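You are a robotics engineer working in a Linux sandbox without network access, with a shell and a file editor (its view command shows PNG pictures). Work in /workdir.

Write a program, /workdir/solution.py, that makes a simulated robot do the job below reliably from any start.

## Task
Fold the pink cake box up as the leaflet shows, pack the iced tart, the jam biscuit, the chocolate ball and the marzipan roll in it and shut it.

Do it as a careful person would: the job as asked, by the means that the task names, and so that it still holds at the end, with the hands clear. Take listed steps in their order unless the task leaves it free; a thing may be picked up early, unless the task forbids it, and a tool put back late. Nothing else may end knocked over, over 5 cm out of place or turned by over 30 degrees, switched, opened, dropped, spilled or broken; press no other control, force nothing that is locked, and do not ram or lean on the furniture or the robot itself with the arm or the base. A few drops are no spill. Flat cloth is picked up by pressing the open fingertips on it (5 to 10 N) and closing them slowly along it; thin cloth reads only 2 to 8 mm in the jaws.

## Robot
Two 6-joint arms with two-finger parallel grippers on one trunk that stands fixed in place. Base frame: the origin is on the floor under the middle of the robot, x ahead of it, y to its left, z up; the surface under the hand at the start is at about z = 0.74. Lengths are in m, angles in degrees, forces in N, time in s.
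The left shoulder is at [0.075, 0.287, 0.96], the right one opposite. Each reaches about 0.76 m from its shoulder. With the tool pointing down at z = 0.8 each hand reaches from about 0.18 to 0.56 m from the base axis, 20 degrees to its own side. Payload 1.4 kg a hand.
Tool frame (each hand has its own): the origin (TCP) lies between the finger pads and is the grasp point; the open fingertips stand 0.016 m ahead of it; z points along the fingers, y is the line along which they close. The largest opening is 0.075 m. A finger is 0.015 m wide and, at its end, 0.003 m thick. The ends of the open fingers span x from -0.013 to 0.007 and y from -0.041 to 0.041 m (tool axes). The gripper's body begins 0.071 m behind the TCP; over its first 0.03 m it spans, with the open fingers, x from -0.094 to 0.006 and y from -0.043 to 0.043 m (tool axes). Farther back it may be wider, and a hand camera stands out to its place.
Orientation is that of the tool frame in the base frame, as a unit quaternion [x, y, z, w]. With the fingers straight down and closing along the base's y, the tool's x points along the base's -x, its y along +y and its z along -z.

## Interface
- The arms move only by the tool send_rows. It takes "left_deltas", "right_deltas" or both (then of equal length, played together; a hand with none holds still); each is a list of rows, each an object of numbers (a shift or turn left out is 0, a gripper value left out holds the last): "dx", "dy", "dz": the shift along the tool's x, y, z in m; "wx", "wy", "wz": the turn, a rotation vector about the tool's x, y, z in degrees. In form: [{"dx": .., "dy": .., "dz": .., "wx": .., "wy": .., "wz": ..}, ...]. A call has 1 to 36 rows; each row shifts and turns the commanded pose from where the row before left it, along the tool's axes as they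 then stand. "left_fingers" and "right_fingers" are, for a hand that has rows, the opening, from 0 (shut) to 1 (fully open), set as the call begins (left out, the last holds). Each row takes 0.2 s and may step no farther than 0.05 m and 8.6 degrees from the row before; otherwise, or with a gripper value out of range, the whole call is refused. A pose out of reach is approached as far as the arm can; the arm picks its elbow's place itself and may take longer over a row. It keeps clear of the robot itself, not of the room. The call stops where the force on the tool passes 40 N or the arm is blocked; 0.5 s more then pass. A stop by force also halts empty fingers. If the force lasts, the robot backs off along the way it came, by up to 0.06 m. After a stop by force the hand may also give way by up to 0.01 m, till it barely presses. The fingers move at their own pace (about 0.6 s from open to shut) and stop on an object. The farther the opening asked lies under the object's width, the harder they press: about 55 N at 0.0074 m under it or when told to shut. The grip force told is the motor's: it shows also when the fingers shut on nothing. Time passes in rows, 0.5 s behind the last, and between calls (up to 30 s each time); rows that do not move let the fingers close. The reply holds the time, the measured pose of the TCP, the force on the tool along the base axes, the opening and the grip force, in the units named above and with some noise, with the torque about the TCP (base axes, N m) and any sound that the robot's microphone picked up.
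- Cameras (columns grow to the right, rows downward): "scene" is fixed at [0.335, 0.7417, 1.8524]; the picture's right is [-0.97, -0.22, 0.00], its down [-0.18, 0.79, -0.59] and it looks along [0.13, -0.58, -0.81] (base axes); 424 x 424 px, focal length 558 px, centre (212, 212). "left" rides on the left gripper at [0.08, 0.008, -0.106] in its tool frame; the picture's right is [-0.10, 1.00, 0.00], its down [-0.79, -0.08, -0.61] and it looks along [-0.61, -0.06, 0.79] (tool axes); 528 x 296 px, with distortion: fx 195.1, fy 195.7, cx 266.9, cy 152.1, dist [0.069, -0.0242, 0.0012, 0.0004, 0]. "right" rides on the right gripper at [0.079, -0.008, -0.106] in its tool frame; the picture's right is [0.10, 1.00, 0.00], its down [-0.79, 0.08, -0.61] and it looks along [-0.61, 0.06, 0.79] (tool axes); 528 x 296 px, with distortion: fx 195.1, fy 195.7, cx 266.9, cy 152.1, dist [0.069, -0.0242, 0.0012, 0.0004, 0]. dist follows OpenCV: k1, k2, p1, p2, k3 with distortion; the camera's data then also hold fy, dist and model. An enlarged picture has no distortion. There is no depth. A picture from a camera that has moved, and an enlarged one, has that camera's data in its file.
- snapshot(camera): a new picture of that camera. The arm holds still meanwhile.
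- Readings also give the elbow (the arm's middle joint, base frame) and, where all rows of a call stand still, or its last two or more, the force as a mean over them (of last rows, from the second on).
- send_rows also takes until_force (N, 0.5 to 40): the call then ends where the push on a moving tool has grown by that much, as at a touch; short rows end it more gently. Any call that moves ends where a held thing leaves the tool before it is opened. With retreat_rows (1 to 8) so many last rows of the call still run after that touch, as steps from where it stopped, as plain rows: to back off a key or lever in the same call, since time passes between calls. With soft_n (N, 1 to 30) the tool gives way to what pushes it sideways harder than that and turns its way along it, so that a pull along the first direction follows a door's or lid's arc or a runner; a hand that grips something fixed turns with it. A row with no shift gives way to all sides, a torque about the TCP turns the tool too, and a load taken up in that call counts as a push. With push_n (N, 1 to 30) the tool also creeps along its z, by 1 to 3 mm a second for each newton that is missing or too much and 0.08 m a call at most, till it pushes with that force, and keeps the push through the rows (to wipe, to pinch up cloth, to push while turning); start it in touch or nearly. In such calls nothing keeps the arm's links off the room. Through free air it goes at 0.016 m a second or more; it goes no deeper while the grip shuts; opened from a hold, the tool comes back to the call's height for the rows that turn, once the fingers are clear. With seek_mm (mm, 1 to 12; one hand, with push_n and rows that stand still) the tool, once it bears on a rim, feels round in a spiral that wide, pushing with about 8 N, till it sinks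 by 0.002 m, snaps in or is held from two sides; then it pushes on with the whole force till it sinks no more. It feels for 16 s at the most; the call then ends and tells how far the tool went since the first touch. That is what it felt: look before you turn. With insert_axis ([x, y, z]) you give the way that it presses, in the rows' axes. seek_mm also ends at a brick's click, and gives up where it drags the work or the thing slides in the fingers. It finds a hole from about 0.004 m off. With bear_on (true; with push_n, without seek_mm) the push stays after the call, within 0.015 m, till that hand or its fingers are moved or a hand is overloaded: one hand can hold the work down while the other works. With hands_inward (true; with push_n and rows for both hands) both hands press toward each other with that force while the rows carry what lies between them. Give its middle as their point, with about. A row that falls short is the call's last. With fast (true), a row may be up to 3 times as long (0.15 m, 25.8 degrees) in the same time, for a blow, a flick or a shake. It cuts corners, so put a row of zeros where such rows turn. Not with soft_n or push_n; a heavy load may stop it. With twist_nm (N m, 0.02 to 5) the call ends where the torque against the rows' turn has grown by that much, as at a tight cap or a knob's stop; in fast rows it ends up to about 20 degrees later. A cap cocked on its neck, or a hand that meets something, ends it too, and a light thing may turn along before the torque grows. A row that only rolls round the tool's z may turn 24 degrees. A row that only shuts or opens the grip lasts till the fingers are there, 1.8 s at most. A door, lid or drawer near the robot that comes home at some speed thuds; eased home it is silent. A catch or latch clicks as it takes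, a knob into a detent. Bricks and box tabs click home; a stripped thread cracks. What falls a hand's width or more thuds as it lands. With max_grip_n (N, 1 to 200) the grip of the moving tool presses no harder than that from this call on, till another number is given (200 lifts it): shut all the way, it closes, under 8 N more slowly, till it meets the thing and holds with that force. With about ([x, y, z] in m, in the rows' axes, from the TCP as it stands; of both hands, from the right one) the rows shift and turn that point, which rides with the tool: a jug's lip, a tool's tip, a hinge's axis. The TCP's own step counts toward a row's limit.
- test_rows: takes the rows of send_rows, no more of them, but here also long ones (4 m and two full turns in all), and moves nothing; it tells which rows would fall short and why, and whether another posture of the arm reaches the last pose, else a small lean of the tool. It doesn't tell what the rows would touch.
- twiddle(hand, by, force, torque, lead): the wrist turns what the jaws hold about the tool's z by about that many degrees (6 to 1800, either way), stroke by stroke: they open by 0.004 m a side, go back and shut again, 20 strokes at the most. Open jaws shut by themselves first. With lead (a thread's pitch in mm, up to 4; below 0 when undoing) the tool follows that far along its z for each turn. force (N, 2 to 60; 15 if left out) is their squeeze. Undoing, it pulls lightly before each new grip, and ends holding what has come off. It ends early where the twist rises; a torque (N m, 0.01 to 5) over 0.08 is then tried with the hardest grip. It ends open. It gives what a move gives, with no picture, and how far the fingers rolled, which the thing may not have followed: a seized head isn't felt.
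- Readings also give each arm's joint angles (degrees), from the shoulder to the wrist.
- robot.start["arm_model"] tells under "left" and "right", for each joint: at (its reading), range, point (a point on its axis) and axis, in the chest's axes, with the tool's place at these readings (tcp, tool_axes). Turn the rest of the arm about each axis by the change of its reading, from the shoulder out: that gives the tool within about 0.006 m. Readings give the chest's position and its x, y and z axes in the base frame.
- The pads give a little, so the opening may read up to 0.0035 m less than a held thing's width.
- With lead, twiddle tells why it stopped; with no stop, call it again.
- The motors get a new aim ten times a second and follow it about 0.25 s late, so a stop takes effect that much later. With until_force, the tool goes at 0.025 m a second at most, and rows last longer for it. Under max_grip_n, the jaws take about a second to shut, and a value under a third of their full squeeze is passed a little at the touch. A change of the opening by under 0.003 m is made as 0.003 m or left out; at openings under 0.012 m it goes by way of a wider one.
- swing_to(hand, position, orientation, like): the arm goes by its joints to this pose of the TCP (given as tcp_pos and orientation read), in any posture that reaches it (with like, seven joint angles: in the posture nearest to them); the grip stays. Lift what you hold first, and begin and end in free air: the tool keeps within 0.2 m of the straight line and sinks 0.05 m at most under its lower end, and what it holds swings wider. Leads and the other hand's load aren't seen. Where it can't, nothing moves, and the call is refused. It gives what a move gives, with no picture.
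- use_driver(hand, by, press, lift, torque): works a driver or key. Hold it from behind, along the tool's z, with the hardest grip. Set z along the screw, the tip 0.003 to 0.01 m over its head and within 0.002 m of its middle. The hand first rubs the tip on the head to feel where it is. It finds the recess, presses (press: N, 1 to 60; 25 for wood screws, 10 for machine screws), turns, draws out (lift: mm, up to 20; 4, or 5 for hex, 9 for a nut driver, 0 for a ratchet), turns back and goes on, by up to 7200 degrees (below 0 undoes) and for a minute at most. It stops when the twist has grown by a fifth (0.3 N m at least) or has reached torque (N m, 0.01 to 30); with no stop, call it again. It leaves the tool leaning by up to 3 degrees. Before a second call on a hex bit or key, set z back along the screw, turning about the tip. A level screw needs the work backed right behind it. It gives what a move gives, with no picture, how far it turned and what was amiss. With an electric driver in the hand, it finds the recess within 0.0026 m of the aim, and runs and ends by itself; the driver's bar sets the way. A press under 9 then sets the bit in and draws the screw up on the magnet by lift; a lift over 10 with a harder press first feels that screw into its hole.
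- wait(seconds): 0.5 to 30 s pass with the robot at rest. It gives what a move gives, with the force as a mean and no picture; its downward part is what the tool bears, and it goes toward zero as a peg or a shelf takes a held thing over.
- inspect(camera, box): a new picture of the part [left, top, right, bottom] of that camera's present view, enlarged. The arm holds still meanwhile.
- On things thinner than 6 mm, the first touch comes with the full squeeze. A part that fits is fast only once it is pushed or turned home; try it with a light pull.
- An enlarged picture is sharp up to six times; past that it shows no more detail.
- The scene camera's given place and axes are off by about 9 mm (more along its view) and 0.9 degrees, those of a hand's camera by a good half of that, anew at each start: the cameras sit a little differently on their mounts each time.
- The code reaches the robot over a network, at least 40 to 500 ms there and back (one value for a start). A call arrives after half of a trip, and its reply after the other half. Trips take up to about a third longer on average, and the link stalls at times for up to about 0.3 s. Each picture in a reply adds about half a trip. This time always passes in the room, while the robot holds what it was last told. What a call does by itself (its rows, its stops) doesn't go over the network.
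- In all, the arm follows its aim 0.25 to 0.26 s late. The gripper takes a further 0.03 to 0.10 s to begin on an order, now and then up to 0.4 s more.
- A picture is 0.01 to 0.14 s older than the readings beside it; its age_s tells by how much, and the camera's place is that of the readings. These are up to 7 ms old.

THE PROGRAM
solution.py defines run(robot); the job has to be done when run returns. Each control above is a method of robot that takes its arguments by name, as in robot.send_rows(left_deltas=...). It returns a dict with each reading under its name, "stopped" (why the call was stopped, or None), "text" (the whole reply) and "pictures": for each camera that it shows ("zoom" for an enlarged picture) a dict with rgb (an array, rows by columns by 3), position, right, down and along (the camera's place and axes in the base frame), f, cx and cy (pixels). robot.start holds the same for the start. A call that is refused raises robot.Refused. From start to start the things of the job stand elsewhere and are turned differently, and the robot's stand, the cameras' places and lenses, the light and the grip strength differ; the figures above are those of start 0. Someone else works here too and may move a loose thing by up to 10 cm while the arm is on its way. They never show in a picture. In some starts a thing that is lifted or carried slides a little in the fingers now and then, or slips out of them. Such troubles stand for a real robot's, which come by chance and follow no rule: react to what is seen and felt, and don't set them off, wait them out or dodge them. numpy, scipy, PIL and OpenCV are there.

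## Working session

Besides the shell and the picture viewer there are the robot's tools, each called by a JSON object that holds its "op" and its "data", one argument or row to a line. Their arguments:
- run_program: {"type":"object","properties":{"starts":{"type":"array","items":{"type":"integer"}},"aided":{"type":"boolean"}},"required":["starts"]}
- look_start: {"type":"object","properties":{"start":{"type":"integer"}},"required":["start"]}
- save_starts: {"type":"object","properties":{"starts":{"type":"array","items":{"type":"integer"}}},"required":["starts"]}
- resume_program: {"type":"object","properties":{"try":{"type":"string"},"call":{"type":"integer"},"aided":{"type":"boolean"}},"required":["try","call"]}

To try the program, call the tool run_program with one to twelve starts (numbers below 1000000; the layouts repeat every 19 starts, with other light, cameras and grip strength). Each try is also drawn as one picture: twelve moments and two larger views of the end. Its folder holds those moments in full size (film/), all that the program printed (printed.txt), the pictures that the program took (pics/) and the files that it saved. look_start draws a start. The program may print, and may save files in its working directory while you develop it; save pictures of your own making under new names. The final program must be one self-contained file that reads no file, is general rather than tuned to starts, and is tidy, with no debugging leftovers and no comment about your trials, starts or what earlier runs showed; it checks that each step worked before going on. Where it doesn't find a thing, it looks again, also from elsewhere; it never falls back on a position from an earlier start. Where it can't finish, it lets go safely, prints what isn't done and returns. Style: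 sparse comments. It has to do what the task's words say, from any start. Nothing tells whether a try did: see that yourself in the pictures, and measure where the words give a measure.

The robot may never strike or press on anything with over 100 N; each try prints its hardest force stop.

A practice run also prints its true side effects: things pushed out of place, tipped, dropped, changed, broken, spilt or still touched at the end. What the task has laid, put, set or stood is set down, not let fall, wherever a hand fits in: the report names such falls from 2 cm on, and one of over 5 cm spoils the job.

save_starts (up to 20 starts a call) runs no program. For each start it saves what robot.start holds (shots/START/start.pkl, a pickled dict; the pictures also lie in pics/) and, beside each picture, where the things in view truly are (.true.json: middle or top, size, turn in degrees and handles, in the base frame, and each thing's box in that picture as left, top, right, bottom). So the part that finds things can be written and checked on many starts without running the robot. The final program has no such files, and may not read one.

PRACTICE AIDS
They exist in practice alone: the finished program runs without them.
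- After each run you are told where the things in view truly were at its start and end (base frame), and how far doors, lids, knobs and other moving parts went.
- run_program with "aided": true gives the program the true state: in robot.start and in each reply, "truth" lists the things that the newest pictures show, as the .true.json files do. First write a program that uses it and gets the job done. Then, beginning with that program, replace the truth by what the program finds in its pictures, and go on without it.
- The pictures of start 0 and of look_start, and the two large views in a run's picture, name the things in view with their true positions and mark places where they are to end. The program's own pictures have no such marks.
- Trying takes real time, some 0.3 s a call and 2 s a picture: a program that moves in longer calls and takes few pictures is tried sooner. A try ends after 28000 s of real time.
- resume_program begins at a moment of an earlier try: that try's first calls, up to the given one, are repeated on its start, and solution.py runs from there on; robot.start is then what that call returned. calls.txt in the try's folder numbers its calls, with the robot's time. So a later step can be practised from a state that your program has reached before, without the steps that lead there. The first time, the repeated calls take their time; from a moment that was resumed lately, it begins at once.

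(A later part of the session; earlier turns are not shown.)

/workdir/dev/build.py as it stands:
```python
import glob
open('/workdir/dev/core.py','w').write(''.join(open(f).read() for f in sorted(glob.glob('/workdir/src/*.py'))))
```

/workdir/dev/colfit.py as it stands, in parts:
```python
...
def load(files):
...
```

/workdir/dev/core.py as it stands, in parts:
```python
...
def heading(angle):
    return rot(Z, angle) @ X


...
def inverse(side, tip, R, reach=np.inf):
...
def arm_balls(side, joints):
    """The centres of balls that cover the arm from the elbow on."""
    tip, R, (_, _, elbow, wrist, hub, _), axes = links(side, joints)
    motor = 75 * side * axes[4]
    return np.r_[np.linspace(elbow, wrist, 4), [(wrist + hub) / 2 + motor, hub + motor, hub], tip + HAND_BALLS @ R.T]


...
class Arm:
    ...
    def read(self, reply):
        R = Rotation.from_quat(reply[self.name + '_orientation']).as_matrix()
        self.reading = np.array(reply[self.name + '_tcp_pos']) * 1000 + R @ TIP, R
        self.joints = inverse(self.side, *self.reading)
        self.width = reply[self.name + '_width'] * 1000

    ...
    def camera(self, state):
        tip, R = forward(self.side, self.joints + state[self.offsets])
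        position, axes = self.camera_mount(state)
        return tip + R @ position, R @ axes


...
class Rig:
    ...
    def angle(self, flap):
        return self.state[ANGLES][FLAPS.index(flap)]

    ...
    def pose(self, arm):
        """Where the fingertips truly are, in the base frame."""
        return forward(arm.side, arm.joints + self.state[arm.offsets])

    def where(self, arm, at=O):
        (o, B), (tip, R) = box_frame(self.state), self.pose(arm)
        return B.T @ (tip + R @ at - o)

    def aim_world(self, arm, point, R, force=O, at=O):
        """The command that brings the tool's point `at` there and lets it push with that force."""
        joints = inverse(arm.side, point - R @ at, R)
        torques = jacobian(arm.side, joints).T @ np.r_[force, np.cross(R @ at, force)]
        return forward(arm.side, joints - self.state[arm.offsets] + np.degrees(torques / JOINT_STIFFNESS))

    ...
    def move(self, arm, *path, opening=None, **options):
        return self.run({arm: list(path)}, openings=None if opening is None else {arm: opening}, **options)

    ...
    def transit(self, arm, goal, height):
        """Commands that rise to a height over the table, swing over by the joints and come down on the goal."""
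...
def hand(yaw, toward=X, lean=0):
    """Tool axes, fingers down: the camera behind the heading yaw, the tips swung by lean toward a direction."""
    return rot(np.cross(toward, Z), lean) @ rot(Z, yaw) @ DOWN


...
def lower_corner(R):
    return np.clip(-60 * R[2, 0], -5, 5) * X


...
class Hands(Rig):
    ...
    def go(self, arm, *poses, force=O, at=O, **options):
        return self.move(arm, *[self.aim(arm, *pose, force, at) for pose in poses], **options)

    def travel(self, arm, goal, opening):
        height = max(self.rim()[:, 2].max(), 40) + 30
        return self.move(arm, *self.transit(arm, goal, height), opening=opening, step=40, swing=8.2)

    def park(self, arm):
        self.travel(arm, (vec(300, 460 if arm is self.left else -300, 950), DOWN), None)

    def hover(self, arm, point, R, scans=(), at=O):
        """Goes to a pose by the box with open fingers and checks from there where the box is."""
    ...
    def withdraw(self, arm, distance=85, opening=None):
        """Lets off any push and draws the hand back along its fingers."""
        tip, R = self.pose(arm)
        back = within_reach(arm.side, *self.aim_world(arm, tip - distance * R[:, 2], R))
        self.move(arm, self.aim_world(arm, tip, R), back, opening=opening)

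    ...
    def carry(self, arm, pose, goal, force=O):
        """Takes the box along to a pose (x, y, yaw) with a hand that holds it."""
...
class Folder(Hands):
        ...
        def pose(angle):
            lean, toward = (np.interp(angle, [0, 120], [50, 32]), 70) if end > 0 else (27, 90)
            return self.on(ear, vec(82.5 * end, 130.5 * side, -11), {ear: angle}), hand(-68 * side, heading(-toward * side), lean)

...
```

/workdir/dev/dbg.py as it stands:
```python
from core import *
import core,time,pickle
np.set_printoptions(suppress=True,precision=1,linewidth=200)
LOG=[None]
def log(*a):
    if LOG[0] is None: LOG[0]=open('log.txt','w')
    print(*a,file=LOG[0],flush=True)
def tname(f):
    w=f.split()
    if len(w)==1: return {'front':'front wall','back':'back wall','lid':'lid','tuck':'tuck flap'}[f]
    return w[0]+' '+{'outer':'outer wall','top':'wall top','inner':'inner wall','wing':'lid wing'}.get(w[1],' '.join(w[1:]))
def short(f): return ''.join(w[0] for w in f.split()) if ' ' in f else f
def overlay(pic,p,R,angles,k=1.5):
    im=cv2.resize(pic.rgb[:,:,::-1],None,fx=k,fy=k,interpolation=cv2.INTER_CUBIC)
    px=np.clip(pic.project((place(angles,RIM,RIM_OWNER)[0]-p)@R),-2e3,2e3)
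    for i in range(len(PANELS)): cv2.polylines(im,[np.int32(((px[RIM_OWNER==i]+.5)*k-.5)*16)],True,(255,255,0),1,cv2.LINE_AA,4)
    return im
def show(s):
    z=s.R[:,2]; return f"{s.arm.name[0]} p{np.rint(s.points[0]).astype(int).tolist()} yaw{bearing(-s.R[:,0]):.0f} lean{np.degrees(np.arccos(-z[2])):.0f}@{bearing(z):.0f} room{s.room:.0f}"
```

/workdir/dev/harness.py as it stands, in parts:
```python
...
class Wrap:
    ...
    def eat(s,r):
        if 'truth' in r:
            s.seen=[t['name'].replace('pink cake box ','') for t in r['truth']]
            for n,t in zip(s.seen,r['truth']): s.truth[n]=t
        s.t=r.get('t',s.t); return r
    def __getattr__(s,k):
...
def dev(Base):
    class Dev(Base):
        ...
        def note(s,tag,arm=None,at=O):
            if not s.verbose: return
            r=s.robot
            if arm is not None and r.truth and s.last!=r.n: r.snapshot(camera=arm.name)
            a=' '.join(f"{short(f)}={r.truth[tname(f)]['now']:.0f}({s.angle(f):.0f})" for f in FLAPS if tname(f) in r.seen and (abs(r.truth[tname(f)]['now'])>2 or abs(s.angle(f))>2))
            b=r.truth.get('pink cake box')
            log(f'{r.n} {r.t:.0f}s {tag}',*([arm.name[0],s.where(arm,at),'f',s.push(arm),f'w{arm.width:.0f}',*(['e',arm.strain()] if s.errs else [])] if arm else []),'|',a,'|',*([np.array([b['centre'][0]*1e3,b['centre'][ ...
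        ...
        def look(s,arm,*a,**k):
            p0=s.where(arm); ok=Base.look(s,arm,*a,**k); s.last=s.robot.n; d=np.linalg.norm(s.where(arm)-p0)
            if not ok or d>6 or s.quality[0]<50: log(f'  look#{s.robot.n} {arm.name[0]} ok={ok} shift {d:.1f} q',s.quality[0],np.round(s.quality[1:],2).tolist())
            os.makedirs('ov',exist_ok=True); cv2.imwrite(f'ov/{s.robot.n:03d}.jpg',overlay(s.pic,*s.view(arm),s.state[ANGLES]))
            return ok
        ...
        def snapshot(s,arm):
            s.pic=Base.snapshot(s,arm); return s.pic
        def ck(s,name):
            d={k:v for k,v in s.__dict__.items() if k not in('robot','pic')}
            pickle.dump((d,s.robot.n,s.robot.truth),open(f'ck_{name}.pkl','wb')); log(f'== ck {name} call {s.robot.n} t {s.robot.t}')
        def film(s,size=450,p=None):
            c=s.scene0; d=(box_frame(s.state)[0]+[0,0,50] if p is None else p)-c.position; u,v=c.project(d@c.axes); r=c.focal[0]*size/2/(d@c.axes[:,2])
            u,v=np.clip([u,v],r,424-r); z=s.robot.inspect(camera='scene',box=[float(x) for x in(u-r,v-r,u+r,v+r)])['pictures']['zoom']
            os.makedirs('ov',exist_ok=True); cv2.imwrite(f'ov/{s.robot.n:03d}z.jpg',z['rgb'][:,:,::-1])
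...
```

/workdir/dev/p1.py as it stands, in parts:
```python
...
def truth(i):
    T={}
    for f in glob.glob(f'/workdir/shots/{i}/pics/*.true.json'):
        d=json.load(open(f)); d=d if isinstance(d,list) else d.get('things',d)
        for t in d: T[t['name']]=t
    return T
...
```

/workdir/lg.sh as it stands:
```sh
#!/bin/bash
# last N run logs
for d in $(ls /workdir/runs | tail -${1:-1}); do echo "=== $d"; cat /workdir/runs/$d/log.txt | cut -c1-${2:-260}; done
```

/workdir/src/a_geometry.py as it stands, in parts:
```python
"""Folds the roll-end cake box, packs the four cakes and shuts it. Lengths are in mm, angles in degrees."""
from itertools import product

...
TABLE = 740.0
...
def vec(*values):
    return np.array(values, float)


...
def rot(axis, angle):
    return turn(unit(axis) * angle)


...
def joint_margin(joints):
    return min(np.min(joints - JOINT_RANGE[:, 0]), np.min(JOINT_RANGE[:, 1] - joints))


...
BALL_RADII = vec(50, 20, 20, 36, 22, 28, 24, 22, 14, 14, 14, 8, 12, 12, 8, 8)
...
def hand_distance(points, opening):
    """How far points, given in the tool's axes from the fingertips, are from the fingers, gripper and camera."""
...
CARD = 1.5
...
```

{"op": "run_program", "data": {
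  "starts": [9]
}}

```text
start 9: the program ran to its end; ended at 20 s after 42 calls; force stops 0; side effects: none; picture: runs/048_start9/film.png
truly, at the start (base frame, m): pink cake box middle [0.344, 0.248, 0.741], turned -80.0 degrees; iced tart middle [0.216, -0.127, 0.756], turned 2.0 degrees; pink cake box inside top [0.348, 0.248, 0.742], turned -80.0 degrees; jam biscuit middle [0.312, -0.123, 0.756], turned 2.0 degrees; chocolate ball middle [0.221, -0.247, 0.759], turned 2.0 degrees; marzipan roll middle [0.317, -0.243, 0.756], turned 8.0 degrees; cake sheet middle [0.266, -0.185, 0.744], turned 2.0 degrees; pink cake box right front ear middle [0.281, 0.121, 0.741], turned to -0.0 degrees (shut 90.0, open 0.0); pink cake box right outer wall middle [0.363, 0.132, 0.741], turned to -0.0 degrees (shut 90.0, open 0.0); pink cake box right wall top middle [0.368, 0.104, 0.741], turned to 0.0 degrees (shut 90.0, open 0.0); pink cake box right inner wall middle [0.373, 0.077, 0.741], turned to 0.0 degrees (shut 90.0, open 0.0); pink cake box front wall middle [0.261, 0.234, 0.741], turned to 0.0 degrees (shut 90.0, open 0.0); pink cake box right back ear middle [0.445, 0.149, 0.741], turned to 0.0 degrees (shut 90.0, open 0.0); pink cake box back wall middle [0.427, 0.262, 0.741], turned to -0.0 degrees (shut 90.0, open 0.0); pink cake box left front ear middle [0.243, 0.346, 0.741], turned to -0.0 degrees (shut 90.0, open 0.0); pink cake box left outer wall middle [0.324, 0.363, 0.741], turned to -0.0 degrees (shut 90.0, open 0.0)
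truly, at the end (base frame, m): pink cake box middle [0.344, 0.248, 0.741], turned -80.0 degrees; iced tart middle [0.216, -0.127, 0.756], turned 2.0 degrees; pink cake box inside top [0.348, 0.248, 0.742], turned -80.0 degrees; jam biscuit middle [0.312, -0.123, 0.756], turned 2.0 degrees; chocolate ball middle [0.221, -0.247, 0.759], turned 2.0 degrees; marzipan roll middle [0.317, -0.243, 0.756], turned 8.0 degrees; cake sheet middle [0.266, -0.185, 0.744], turned 2.0 degrees; pink cake box left inner wall middle [0.315, 0.418, 0.741], turned to 0.0 degrees (shut 90.0, open 0.0); pink cake box left wall top middle [0.32, 0.391, 0.741], turned to 0.0 degrees (shut 90.0, open 0.0); pink cake box left outer wall middle [0.324, 0.363, 0.741], turned to -0.0 degrees (shut 90.0, open 0.0); pink cake box left front ear middle [0.243, 0.346, 0.741], turned to -0.0 degrees (shut 90.0, open 0.0); pink cake box left back ear middle [0.407, 0.374, 0.741], turned to 0.0 degrees (shut 90.0, open 0.0); pink cake box left lid wing middle [0.495, 0.376, 0.741], turned to 0.0 degrees (shut 90.0, open 0.0); pink cake box front wall middle [0.261, 0.234, 0.741], turned to 0.0 degrees (shut 90.0, open 0.0); pink cake box back wall middle [0.427, 0.262, 0.741], turned to -0.0 degrees (shut 90.0, open 0.0); pink cake box right inner wall middle [0.373, 0.077, 0.741], turned to 0.0 degrees (shut 90.0, open 0.0)
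truly, parts that move: pink cake box right front ear turns from 90 (shut) to 0 (open) degrees: -0 at the start, -0 to -0 on the way, -0 at the end; pink cake box right outer wall turns from 90 (shut) to 0 (open) degrees: -0 at the start, -0 to -0 on the way, -0 at the end; pink cake box right wall top turns from 90 (shut) to 0 (open) degrees: 0 at the start, 0 to 0 on the way, 0 at the end; pink cake box right inner wall turns from 90 (shut) to 0 (open) degrees: 0 at the start, 0 to 0 on the way, 0 at the end; pink cake box front wall turns from 90 (shut) to 0 (open) degrees: 0 at the start, 0 to 0 on the way, 0 at the end; pink cake box right back ear turns from 90 (shut) to 0 (open) degrees: 0 at the start, 0 to 0 on the way, 0 at the end; pink cake box back wall turns from 90 (shut) to 0 (open) degrees: -0 at the start, -0 to -0 on the way, -0 at the end; pink cake box left front ear turns from 90 (shut) to 0 (open) degrees: -0 at the start, -0 to -0 on the way, -0 at the end
```

```bash
cd /workdir && ./lg.sh 1 900
```

```text
=== 048_start9
right hand would fall short: row 13, 14, 15, 16, 17, 18, 19, 20, 21, 22, 23, 24, 25, 26, 27, 28, 29, 30, 31, 32, 33, 34 (row 13: the arm would meet the robot's body; short by 0.004 m and 0.0 degrees; no clear posture reaches the last pose from here)
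```

```bash
cd /workdir/dev && cat > b1.py <<'E'
from design import *
import re
last=None
for h,lean,y,t in pickle.load(open('../runs/048_start9/body.pkl','rb')):
    xs=np.arange(400,140,-8); m=re.search(r'\(row (\d+): ([^;]*)',t)
    if (h,lean)!=last: print(); print((h,lean),end=' '); last=(h,lean)
    if not m: print(f'y{y}: free',end=' | '); continue
    r=int(m[1])-1
    if r<1: print(f'y{y}: r0',end=' | '); continue
    x=xs[r-1]+4; q=inverse(-1,vec(x,y,750),hand(h,heading(h),lean)); b=arm_balls(-1,q); i=np.argmin(b[3:,0]-BALL_RADII[3:]+50*(b[3:,2]-BALL_RADII[3:]>905))+3
    print(f"y{y}: x{x} {'body' if 'body' in m[2] else m[2][-14:]} #{i} {b[i,0]-BALL_RADII[i]:.0f},{b[i,1]:.0f},{b[i,2]:.0f}",end=' | ')
E
python3 b1.py
```

```text
(0, 25) y-380: x316 body #10 168,-380,836 | y-300: x316 body #10 168,-300,836 | y-220: x316 body #10 168,-220,836 | y-140: x316 body #10 168,-140,836 | y-60: x316 body #10 168,-60,836 | y20: x316 body #10 168,20,836 | y100: x316 body #10 168,100,836 | y170: r0 | 
(0, 10) y-380: x276 body #10 155,-380,867 | y-300: x276 body #10 155,-300,867 | y-220: x276 body #10 155,-220,867 | y-140: x276 body #10 155,-140,867 | y-60: x276 body #10 155,-60,867 | y20: x276 body #10 155,20,867 | y100: r0 | y170: r0 | 
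(40, 25) y-380: x228 body #10 112,-466,836 | y-300: x276 body #10 160,-386,836 | y-220: x276 body #10 160,-306,836 | y-140: x276 body #10 160,-226,836 | y-60: x276 body #10 160,-146,836 | y20: x276 body #10 160,-66,836 | y100: x276 body #10 160,14,836 | y170: x276 body #10 160,84,836 | 
(80, 25) y-380: x228 body #12 160,-383,805 | y-300: x228 body #12 160,-303,805 | y-220: x228 body #12 160,-223,805 | y-140: x228 body #12 160,-143,805 | y-60: x228 body #12 160,-63,805 | y20: x228 body #12 160,17,805 | y100: x228 body #12 160,97,805 | y170: r0 | 
(-60, 20) y-380: x252 body #10 175,-271,847 | y-300: x252 body #10 175,-191,847 | y-220: x252 body #10 175,-111,847 | y-140: x252 body #10 175,-31,847 | y-60: x252 body #10 175,49,847 | y20: x284  the shoulder) #10 207,129,847 | y100: r0 | y170: r0 | 
```

```bash
cd /workdir && cat > src/f_pack.py <<'E'


# ---------------------------------------------------------------- packing; cakes are kept track of in the base frame

Cake = namedtuple('Cake', 'width height spot heading leans')
CAKES = {
    'iced tart': Cake(54, 25, (26, -35), 0, (28, 24, 33, 38)),
    'jam biscuit': Cake(48, 24, (-22, 30), 0, (24, 20, 29)),
    'chocolate ball': Cake(42, 30, (31, 40), 0, (32, 28, 38)),
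    'marzipan roll': Cake(26, 25, (-25, -33), 90, (22, 12, 32, 40, 2, -5)),
}
TRAY, GRIP_HEIGHT, CAKE_GRIP = TABLE + 4, 5, 4.5


def leaning(yaw, lean):
    return hand(yaw, heading(yaw), lean)


def arm_room(arm, tip, R):
    """How far a pose in the base frame is from the joints' ends (degrees) and from the robot's body (2 mm)."""
    joints = inverse(arm.side, tip, R)
    balls, radii = arm_balls(arm.side, joints)[3:], BALL_RADII[3:]
    return min(joint_margin(joints), np.min(balls[:, 0] - radii - np.where(balls[:, 2] - radii < 905, 164, 125)) / 2)


class Packer(Folder):
    def choose_grasp(self, name, centre, axis, leans):
        """The most roomy heading and lean for the right hand at a cake, and that room."""
        yaws = range(-120, 131, 10) if axis is None else (axis, axis + 180)
        others = np.array([vec(*place_[:2], TRAY + CAKES[other].height) + CAKES[other].width / 2 * heading(a)
                           for other, (place_, _) in self.cakes.items() if other != name for a in range(0, 360, 30)] + [O])
        options = []
        for yaw, (rank, lean) in product(yaws, enumerate(leans)):
            R, tip = leaning(yaw, lean), vec(*centre[:2], TRAY + GRIP_HEIGHT)
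            room = min(arm_room(self.right, tip, R), arm_room(self.right, tip + 70 * Z, R),
                       2 * hand_distance((others - tip) @ R, 75).min() + 4)
            options.append((min(room, 16) + room / 20 - 2 * rank, room, yaw, lean))
        return max(options)[1:]

    def pick(self, name, yaw, lean):
        arm, cake, R = self.right, CAKES[name], leaning(yaw, lean)
        at = lower_corner(R)
        aim = lambda height: self.aim_world(arm, vec(*self.cakes[name][0][:2], TRAY + height), R, at=at - (at[0] - 8 * np.tan(np.radians(lean))) * 0 * X)
        self.travel(arm, aim(80), 75)
        self.sight(name)
        self.move(arm, aim(42), step=15)
        self.sight(name)
        self.move(arm, aim(GRIP_HEIGHT), step=10, opening=min(75, cake.width + 26))
        self.move(arm, opening=0, max_grip_n=CAKE_GRIP, pause=6)
        self.note('grip', arm)
        self.move(arm, aim(42), step=12)
        self.sight(name)
        self.note('lifted', arm)

    def put(self, name, lean):
        arm, cake = self.right, CAKES[name]
        R = leaning(cake.heading, lean)
        aim = lambda height: self.aim(arm, vec(*cake.spot, CARD + GRIP_HEIGHT + height), R, at=lower_corner(R))
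        self.move(arm, *self.transit(arm, aim(62), 70), step=25, swing=7)
        self.look(arm)
        self.note('above', arm)
        self.move(arm, aim(62), aim(-3), step=8, pause=1)
        self.note('down', arm)
        self.move(arm, opening=arm.width + 6, max_grip_n=200, pause=1)
        self.move(arm, aim(85), step=12)
        self.move(arm, opening=75)
        self.look(arm)
        self.note('put', arm)
E
sed -i 's/^from itertools import product/from collections import namedtuple\nfrom itertools import product/' src/a_geometry.py
sed -i 's/, at=at - (at\[0\].*/, at=at)/' src/f_pack.py
cat >> dev/harness.py <<'E'
def truth_sight(g,name):
    pic=g.snapshot(g.right); T=g.robot.truth
    for n in CAKES:
        if n in T and n not in g.packed: g.cakes[n]=(np.array(T[n]['centre'])*1e3,T[n]['yaw']+90 if 'roll' in n else None)
    g.shots.append(dict(name=name,data=g.robot.lastpic,cam=g.right.camera(g.state),pose=g.pose(g.right),w=g.right.width,truth={n:T[n] for n in CAKES if n in T}))
    pickle.dump(g.shots,open('cakes.pkl','wb'))
E
python3 - <<'E'
p='dev/harness.py'; s=open(p).read()
s=s.replace("        s.t=r.get('t',s.t); return r","        if 'right' in r.get('pictures',{}): s.lastpic=r['pictures']['right']\n        s.t=r.get('t',s.t); return r")
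s=s.replace("not in('robot','pic')}","not in('robot','pic','sight','shots')}")
s=s.replace("if tname(f) in r.seen and (abs(r.truth[tname(f)]['now'])>2 or abs(s.angle(f))>2))","if tname(f) in r.seen and (abs(r.truth[tname(f)]['now'])>2 or abs(s.angle(f))>2) and not (abs(s.angle(f)-89)<2.5 and abs(r.truth[tname(f)]['now']-89.5)<3))")
open(p,'w').write(s)
E
python3 dev/build.py
cat > solution.py <<'E'
import sys; sys.path.insert(0,'/workdir/dev')
from harness import *
@guard
def run(robot):
    g=dev(Packer)(robot,'/workdir/runs/047_start0/ck_both.pkl'); L,R=g.left,g.right
    g.cakes={}; g.packed=[]; g.shots=[]; g.sight=lambda n:truth_sight(g,n)
    g.go(R,(g.where(R),hand(0,X,15))); g.move(R,opening=30); g.withdraw(R); g.move(R,opening=75); g.park(R)
    grip=vec(-12,88,28),hand(0,X,15)
    g.hover(L,grip[0]+60*Z,grip[1]); g.go(L,grip,opening=40,step=15); g.move(L,opening=0)
    g.carry(L,(grip[0]+Z,grip[1]),vec(335,140,38)); g.note('carried',L); g.move(L,opening=40); g.withdraw(L); g.move(L,opening=75); g.look(L); g.note('seen',L); g.park(L)
    g.ck('posed')
    for name in CAKES:
        g.sight(name); room,yaw,lean=g.choose_grasp(name,*g.cakes[name],CAKES[name].leans); log(name,round(room),yaw,lean)
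        g.pick(name,yaw,lean); g.put(name,lean); g.packed.append(name); del g.cakes[name]
        T=g.robot.truth; b=T['pink cake box']; B=rot(Z,b['yaw']+90)
        log('  ',*[f"{n[:5]} {(np.array(T[n]['centre'])-b['centre'])*1e3@B} t{T[n]['tilt']}" for n in g.packed])
    g.film(300); g.park(R); g.ck('packed')
E
```

```text
(no output)
```

{"op": "resume_program", "data": {
  "try": "047_start0",
  "call": 296,
  "aided": true
}}

```text
start 0: the program ran to its end; ended at 642 s after 94 calls; force stops 0; side effects: cakebox tart was dropped, not set down; cakebox cave was dropped, not set down; cakebox ball was dropped, not set down; iced tart was let fall 7 cm into its place; jam biscuit was let fall 8 cm into its place; chocolate ball was let fall 9 cm into its place; picture: runs/049_start0/film.png
truly, at the start (base frame, m): pink cake box middle [0.407, 0.15, 0.741], turned -84.0 degrees; iced tart middle [0.486, -0.153, 0.756], turned -41.0 degrees; pink cake box inside top [0.411, 0.15, 0.742], turned -84.0 degrees; jam biscuit middle [0.558, -0.216, 0.756], turned -41.0 degrees; chocolate ball middle [0.407, -0.244, 0.759], turned -41.0 degrees; marzipan roll middle [0.48, -0.307, 0.756], turned -35.0 degrees; cake sheet middle [0.483, -0.23, 0.744], turned -41.0 degrees; pink cake box front wall middle [0.323, 0.141, 0.741], turned to 0.0 degrees (shut 90.0, open 0.0); pink cake box right front ear middle [0.337, 0.028, 0.741], turned to -0.0 degrees (shut 90.0, open 0.0); pink cake box left front ear middle [0.312, 0.254, 0.741], turned to -0.0 degrees (shut 90.0, open 0.0); pink cake box right inner wall middle [0.426, -0.022, 0.741], turned to 0.0 degrees (shut 90.0, open 0.0); pink cake box right outer wall middle [0.42, 0.034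, 0.741], turned to -0.0 degrees (shut 90.0, open 0.0); pink cake box right wall top middle [0.423, 0.005, 0.741], turned to 0.0 degrees (shut 90.0, open 0.0); pink cake box left outer wall middle [0.394, 0.266, 0.741], turned to -0.0 degrees (shut 90.0, open 0.0); pink cake box left wall top middle [0.391, 0.294, 0.741], turned to 0.0 degrees (shut 90.0, open 0.0); pink cake box back wall middle [0.491, 0.159, 0.741], turned to -0.0 degrees (shut 90.0, open 0.0)
truly, at the end (base frame, m): pink cake box middle [0.342, 0.137, 0.741], turned -53.0 degrees; iced tart middle [0.384, 0.125, 0.754], turned -1.0 degrees; pink cake box inside top [0.346, 0.14, 0.742], turned -53.0 degrees; jam biscuit middle [0.305, 0.146, 0.754], turned -13.0 degrees; chocolate ball middle [0.341, 0.188, 0.757], turned 47.0 degrees; marzipan roll middle [0.339, 0.094, 0.755], turned 37.0 degrees; pink cake box left lid wing middle [0.363, 0.28, 0.835], turned to 11.5 degrees (shut 90.0, open 0.0); cake sheet middle [0.483, -0.23, 0.744], turned -41.0 degrees; pink cake box tuck flap middle [0.473, 0.236, 0.882], turned to 0.3 degrees (shut 90.0, open 0.0); pink cake box left wall top middle [0.289, 0.208, 0.793], turned to 86.4 degrees (shut 90.0, open 0.0); pink cake box lid middle [0.425, 0.199, 0.83], turned to -48.8 degrees (shut 90.0, open 0.0); pink cake box left outer wall middle [0.288, 0.21, 0.767], turned to 89.5 degrees (shut 90.0, open 0.0); pink cake box left front ear middle [0.263, 0.188, 0.766], turned to 89.5 degrees (shut 90.0, open 0.0); pink cake box back wall middle [0.389, 0.173, 0.767], turned to 89.2 degrees (shut 90.0, open 0.0); pink cake box right front ear middle [0.369, 0.047, 0.766], turned to 89.5 degrees (shut 90.0, open 0.0); pink cake box front wall middle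 [0.295, 0.102, 0.767], turned to 89.3 degrees (shut 90.0, open 0.0)
truly, parts that move: pink cake box front wall turns from 90 (shut) to 0 (open) degrees: 0 at the start, 0 to 89.3 on the way, 89.3 at the end; pink cake box right front ear turns from 90 (shut) to 0 (open) degrees: -0 at the start, -0 to 89.7 on the way, 89.5 at the end; pink cake box left front ear turns from 90 (shut) to 0 (open) degrees: -0 at the start, -0 to 90 on the way, 89.5 at the end; pink cake box right inner wall turns from 90 (shut) to 0 (open) degrees: 0 at the start, 0 to 91.6 on the way, 91.6 at the end; pink cake box right outer wall turns from 90 (shut) to 0 (open) degrees: -0 at the start, -0 to 90.1 on the way, 89.5 at the end; pink cake box right wall top turns from 90 (shut) to 0 (open) degrees: 0 at the start, 0 to 89.1 on the way, 87.6 at the end; pink cake box left outer wall turns from 90 (shut) to 0 (open) degrees: -0 at the start, -0 to 90.4 on the way, 89.5 at the end; pink cake box left wall top turns from 90 (shut) to 0 (open) degrees: 0 at the start, 0 to 95 on the way, 86.4 at the end
```

```bash
cd /workdir && ./lg.sh 1; d=runs/$(ls runs | tail -1); python3 - $d <<'E'
import sys,pickle,cv2,numpy as np
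S=pickle.load(open(sys.argv[1]+'/cakes.pkl','rb')); ims=[np.asarray(s['data']['rgb'])[:220,100:430,::-1] for s in S]
cv2.imwrite('tmp/m.jpg',np.vstack([np.hstack(ims[i:i+4]) for i in range(0,len(ims)//4*4,4)]))
E
```

```text
=== 049_start0
307 520s carried l [-11.1  86.9  28.2] f [ 0.2 -0.   0.2] w6 e [ 0.3 -0.7  0.6 -0.2  0.3  0.3] | lid=-50(-51) li=93(90) lw=11(16) | [343 138  37] tilt1 [335 140  38]
311 524s seen l [-35.6  88.2 109.7] f [0. 0. 0.] w75 e [-0. -0.  0.  0.  0.  0.] | lid=-49(-52) li=93(90) lw=12(17) | [342 137  37]  [338 139  38]
== ck posed call 312 t 527.5
iced tart 67 0 28
320 538s grip r [ -62.5 -323.6   10.7] f [-0.4  0.2  0.6] w44 e [ 0.   0.1 -0.4  0.4  0.  -0.1] | tuck=0(2) lw=12(17) | [342 137  37]  [338 139  38]
323 539s lifted r [ -60.5 -323.5   49.3] f [-0.  0.  0.] w44 e [ 0. -0.  0.  0.  0.  0.] | tuck=0(2) lw=12(17) | [342 137  37]  [338 139  38]
325 544s above r [ 26.7 -35.6  69.9] f [ 0.  0. -0.] w44 e [-0.  0.  0. -0. -0.  0.] | lid=-49(-51) li=93(90) | [342 137  37]  [339 140  39]
327 547s down r [ 33.5 -35.2  11.1] f [ 0.3 -0.1 -1.2] w44 e [ 0.2  0.5  0.1  0.2  0.2 -0.1] | lid=-49(-51) li=93(90) | [342 137  37]  [339 140  39]
331 552s put r [ 32.4 -35.5  94.8] f [-0. -0.  0.] w74 e [-0. -0.  0. -0.  0. -0.] | lid=-49(-51) tuck=0(3) lt=86(90) li=93(90) | [342 137  37]  [339 139  39]
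   iced  [ 26.3 -34.9  13. ] t0
jam biscuit 47 10 24
339 564s grip r [ -46.  -417.2    8.3] f [-0.7  0.2  1.3] w41 e [ 0.1 -0.2 -0.3  0.6  0.2  0.1] | lid=-49(-51) tuck=0(3) lt=86(90) li=93(90) lw=12(17) | [342 137  37]  [339 139  39]
342 566s lifted r [ -44.8 -416.7   47.3] f [-0.  0.  0.] w41 e [ 0. -0.  0.  0. -0.  0.] | lid=-49(-51) tuck=0(3) lt=86(90) li=93(90) lw=12(17) | [342 137  37]  [339 139  39]
344 571s above r [-16.8  27.6  72.2] f [ 0. -0. -0.] w41 e [-0.  0.  0.  0.  0.  0.] | lid=-49(-51) lt=86(90) li=93(90) | [342 137  37]  [339 139  39]
346 574s down r [-17.7  29.   12. ] f [ 0.2  0.1 -1.6] w41 e [ 0.1  1.3 -1.1  0.3 -0.   0.2] | lt=86(90) li=93(90) | [342 137  37]  [339 139  39]
  # 349 ['heard: thud']
350 580s put r [-19.1  28.1  92.8] f [-0. -0.  0.] w75 e [-0.  0.  0.  0.  0.  0.] | lid=-49(-50) lt=86(90) li=93(90) | [342 137  37]  [339 139  39]
   iced  [ 26.3 -34.9  13. ] t0 jam b [-24.1  29.5  13. ] t0
chocolate ball 50 -50 32
358 592s grip r [-185.1 -345.3    9.4] f [-0.3  0.5  1.5] w35 e [-0.1 -0.5  0.1  0.4  0.1  0.1] | lid=-49(-50) tuck=0(3) lt=86(90) lw=12(16) | [342 137  37]  [339 139  39]
361 594s lifted r [-181.5 -346.4   48.9] f [-0.  0.  0.] w35 e [ 0. -0.  0.  0.  0.  0.] | lid=-49(-50) tuck=0(3) lt=86(90) lw=12(16) | [342 137  37]  [339 139  39]
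363 599s above r [31.9 40.5 69.9] f [ 0.  0. -0.] w35 e [-0.  0.  0. -0. -0. -0.] | lid=-49(-50) lt=86(90) li=93(90) lw=12(16) | [342 137  37]  [339 139  39]
365 602s down r [37.  41.5 11.5] f [-0.4 -0.2 -0.6] w35 e [-0.1  0.9 -0.9  1.1  0.   0.1] | lid=-49(-50) lt=86(90) li=93(90) lw=12(16) | [342 137  37]  [339 139  39]
  # 368 ['heard: thud']
369 607s put r [34.3 40.5 94.2] f [-0.  0. -0.] w74 e [-0.  0.  0.  0. -0. -0.] | lid=-49(-50) lt=86(90) li=93(90) lw=12(16) | [342 137  37]  [340 139  39]
   iced  [ 26.3 -34.9  13. ] t0 jam b [-24.1  29.5  13. ] t0 choco [29.9 41.3 16. ] t0
marzipan roll 48 55.0 22
377 620s grip r [-165.7 -433.3    8.5] f [-0.1 -0.3  0.6] w21 e [ 0.2 -0.4  0.1 -0.4  0.3  0.3] | lid=-49(-50) tuck=0(2) lt=86(90) li=93(90) lw=12(16) | [342 137  37]  [340 139  39]
380 622s lifted r [-164.6 -435.5   47.8] f [-0.  0.  0.] w21 e [ 0.  0.  0.  0. -0.  0.] | lid=-49(-50) tuck=0(2) lt=86(90) li=93(90) lw=12(16) | [342 137  37]  [340 139  39]
382 628s above r [-22.2 -31.1  69.2] f [-0. -0.  0.] w21 e [-0.  0.  0.  0.  0. -0.] | lid=-49(-49) lt=86(90) li=93(90) | [342 137  37]  [340 138  39]
384 631s down r [-25.3 -27.8  11.2] f [ 0.5  0.4 -1.9] w21 e [-0.1  0.7  0.1 -0.7 -0.  -0.2] | lt=86(90) li=93(90) | [342 137  37]  [340 138  39]
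388 636s put r [-24.  -29.   94.3] f [-0. -0.  0.] w75 e [-0.  0.  0.  0.  0. -0.] | lid=-49(-49) lt=86(90) li=93(90) | [342 137  37]  [340 138  39]
   iced  [ 26.3 -34.9  13. ] t0 jam b [-24.1  29.5  13. ] t0 choco [29.9 41.3 16. ] t0 marzi [-28.3 -32.5  14. ] t18
== ck packed call 390 t 641.8
```

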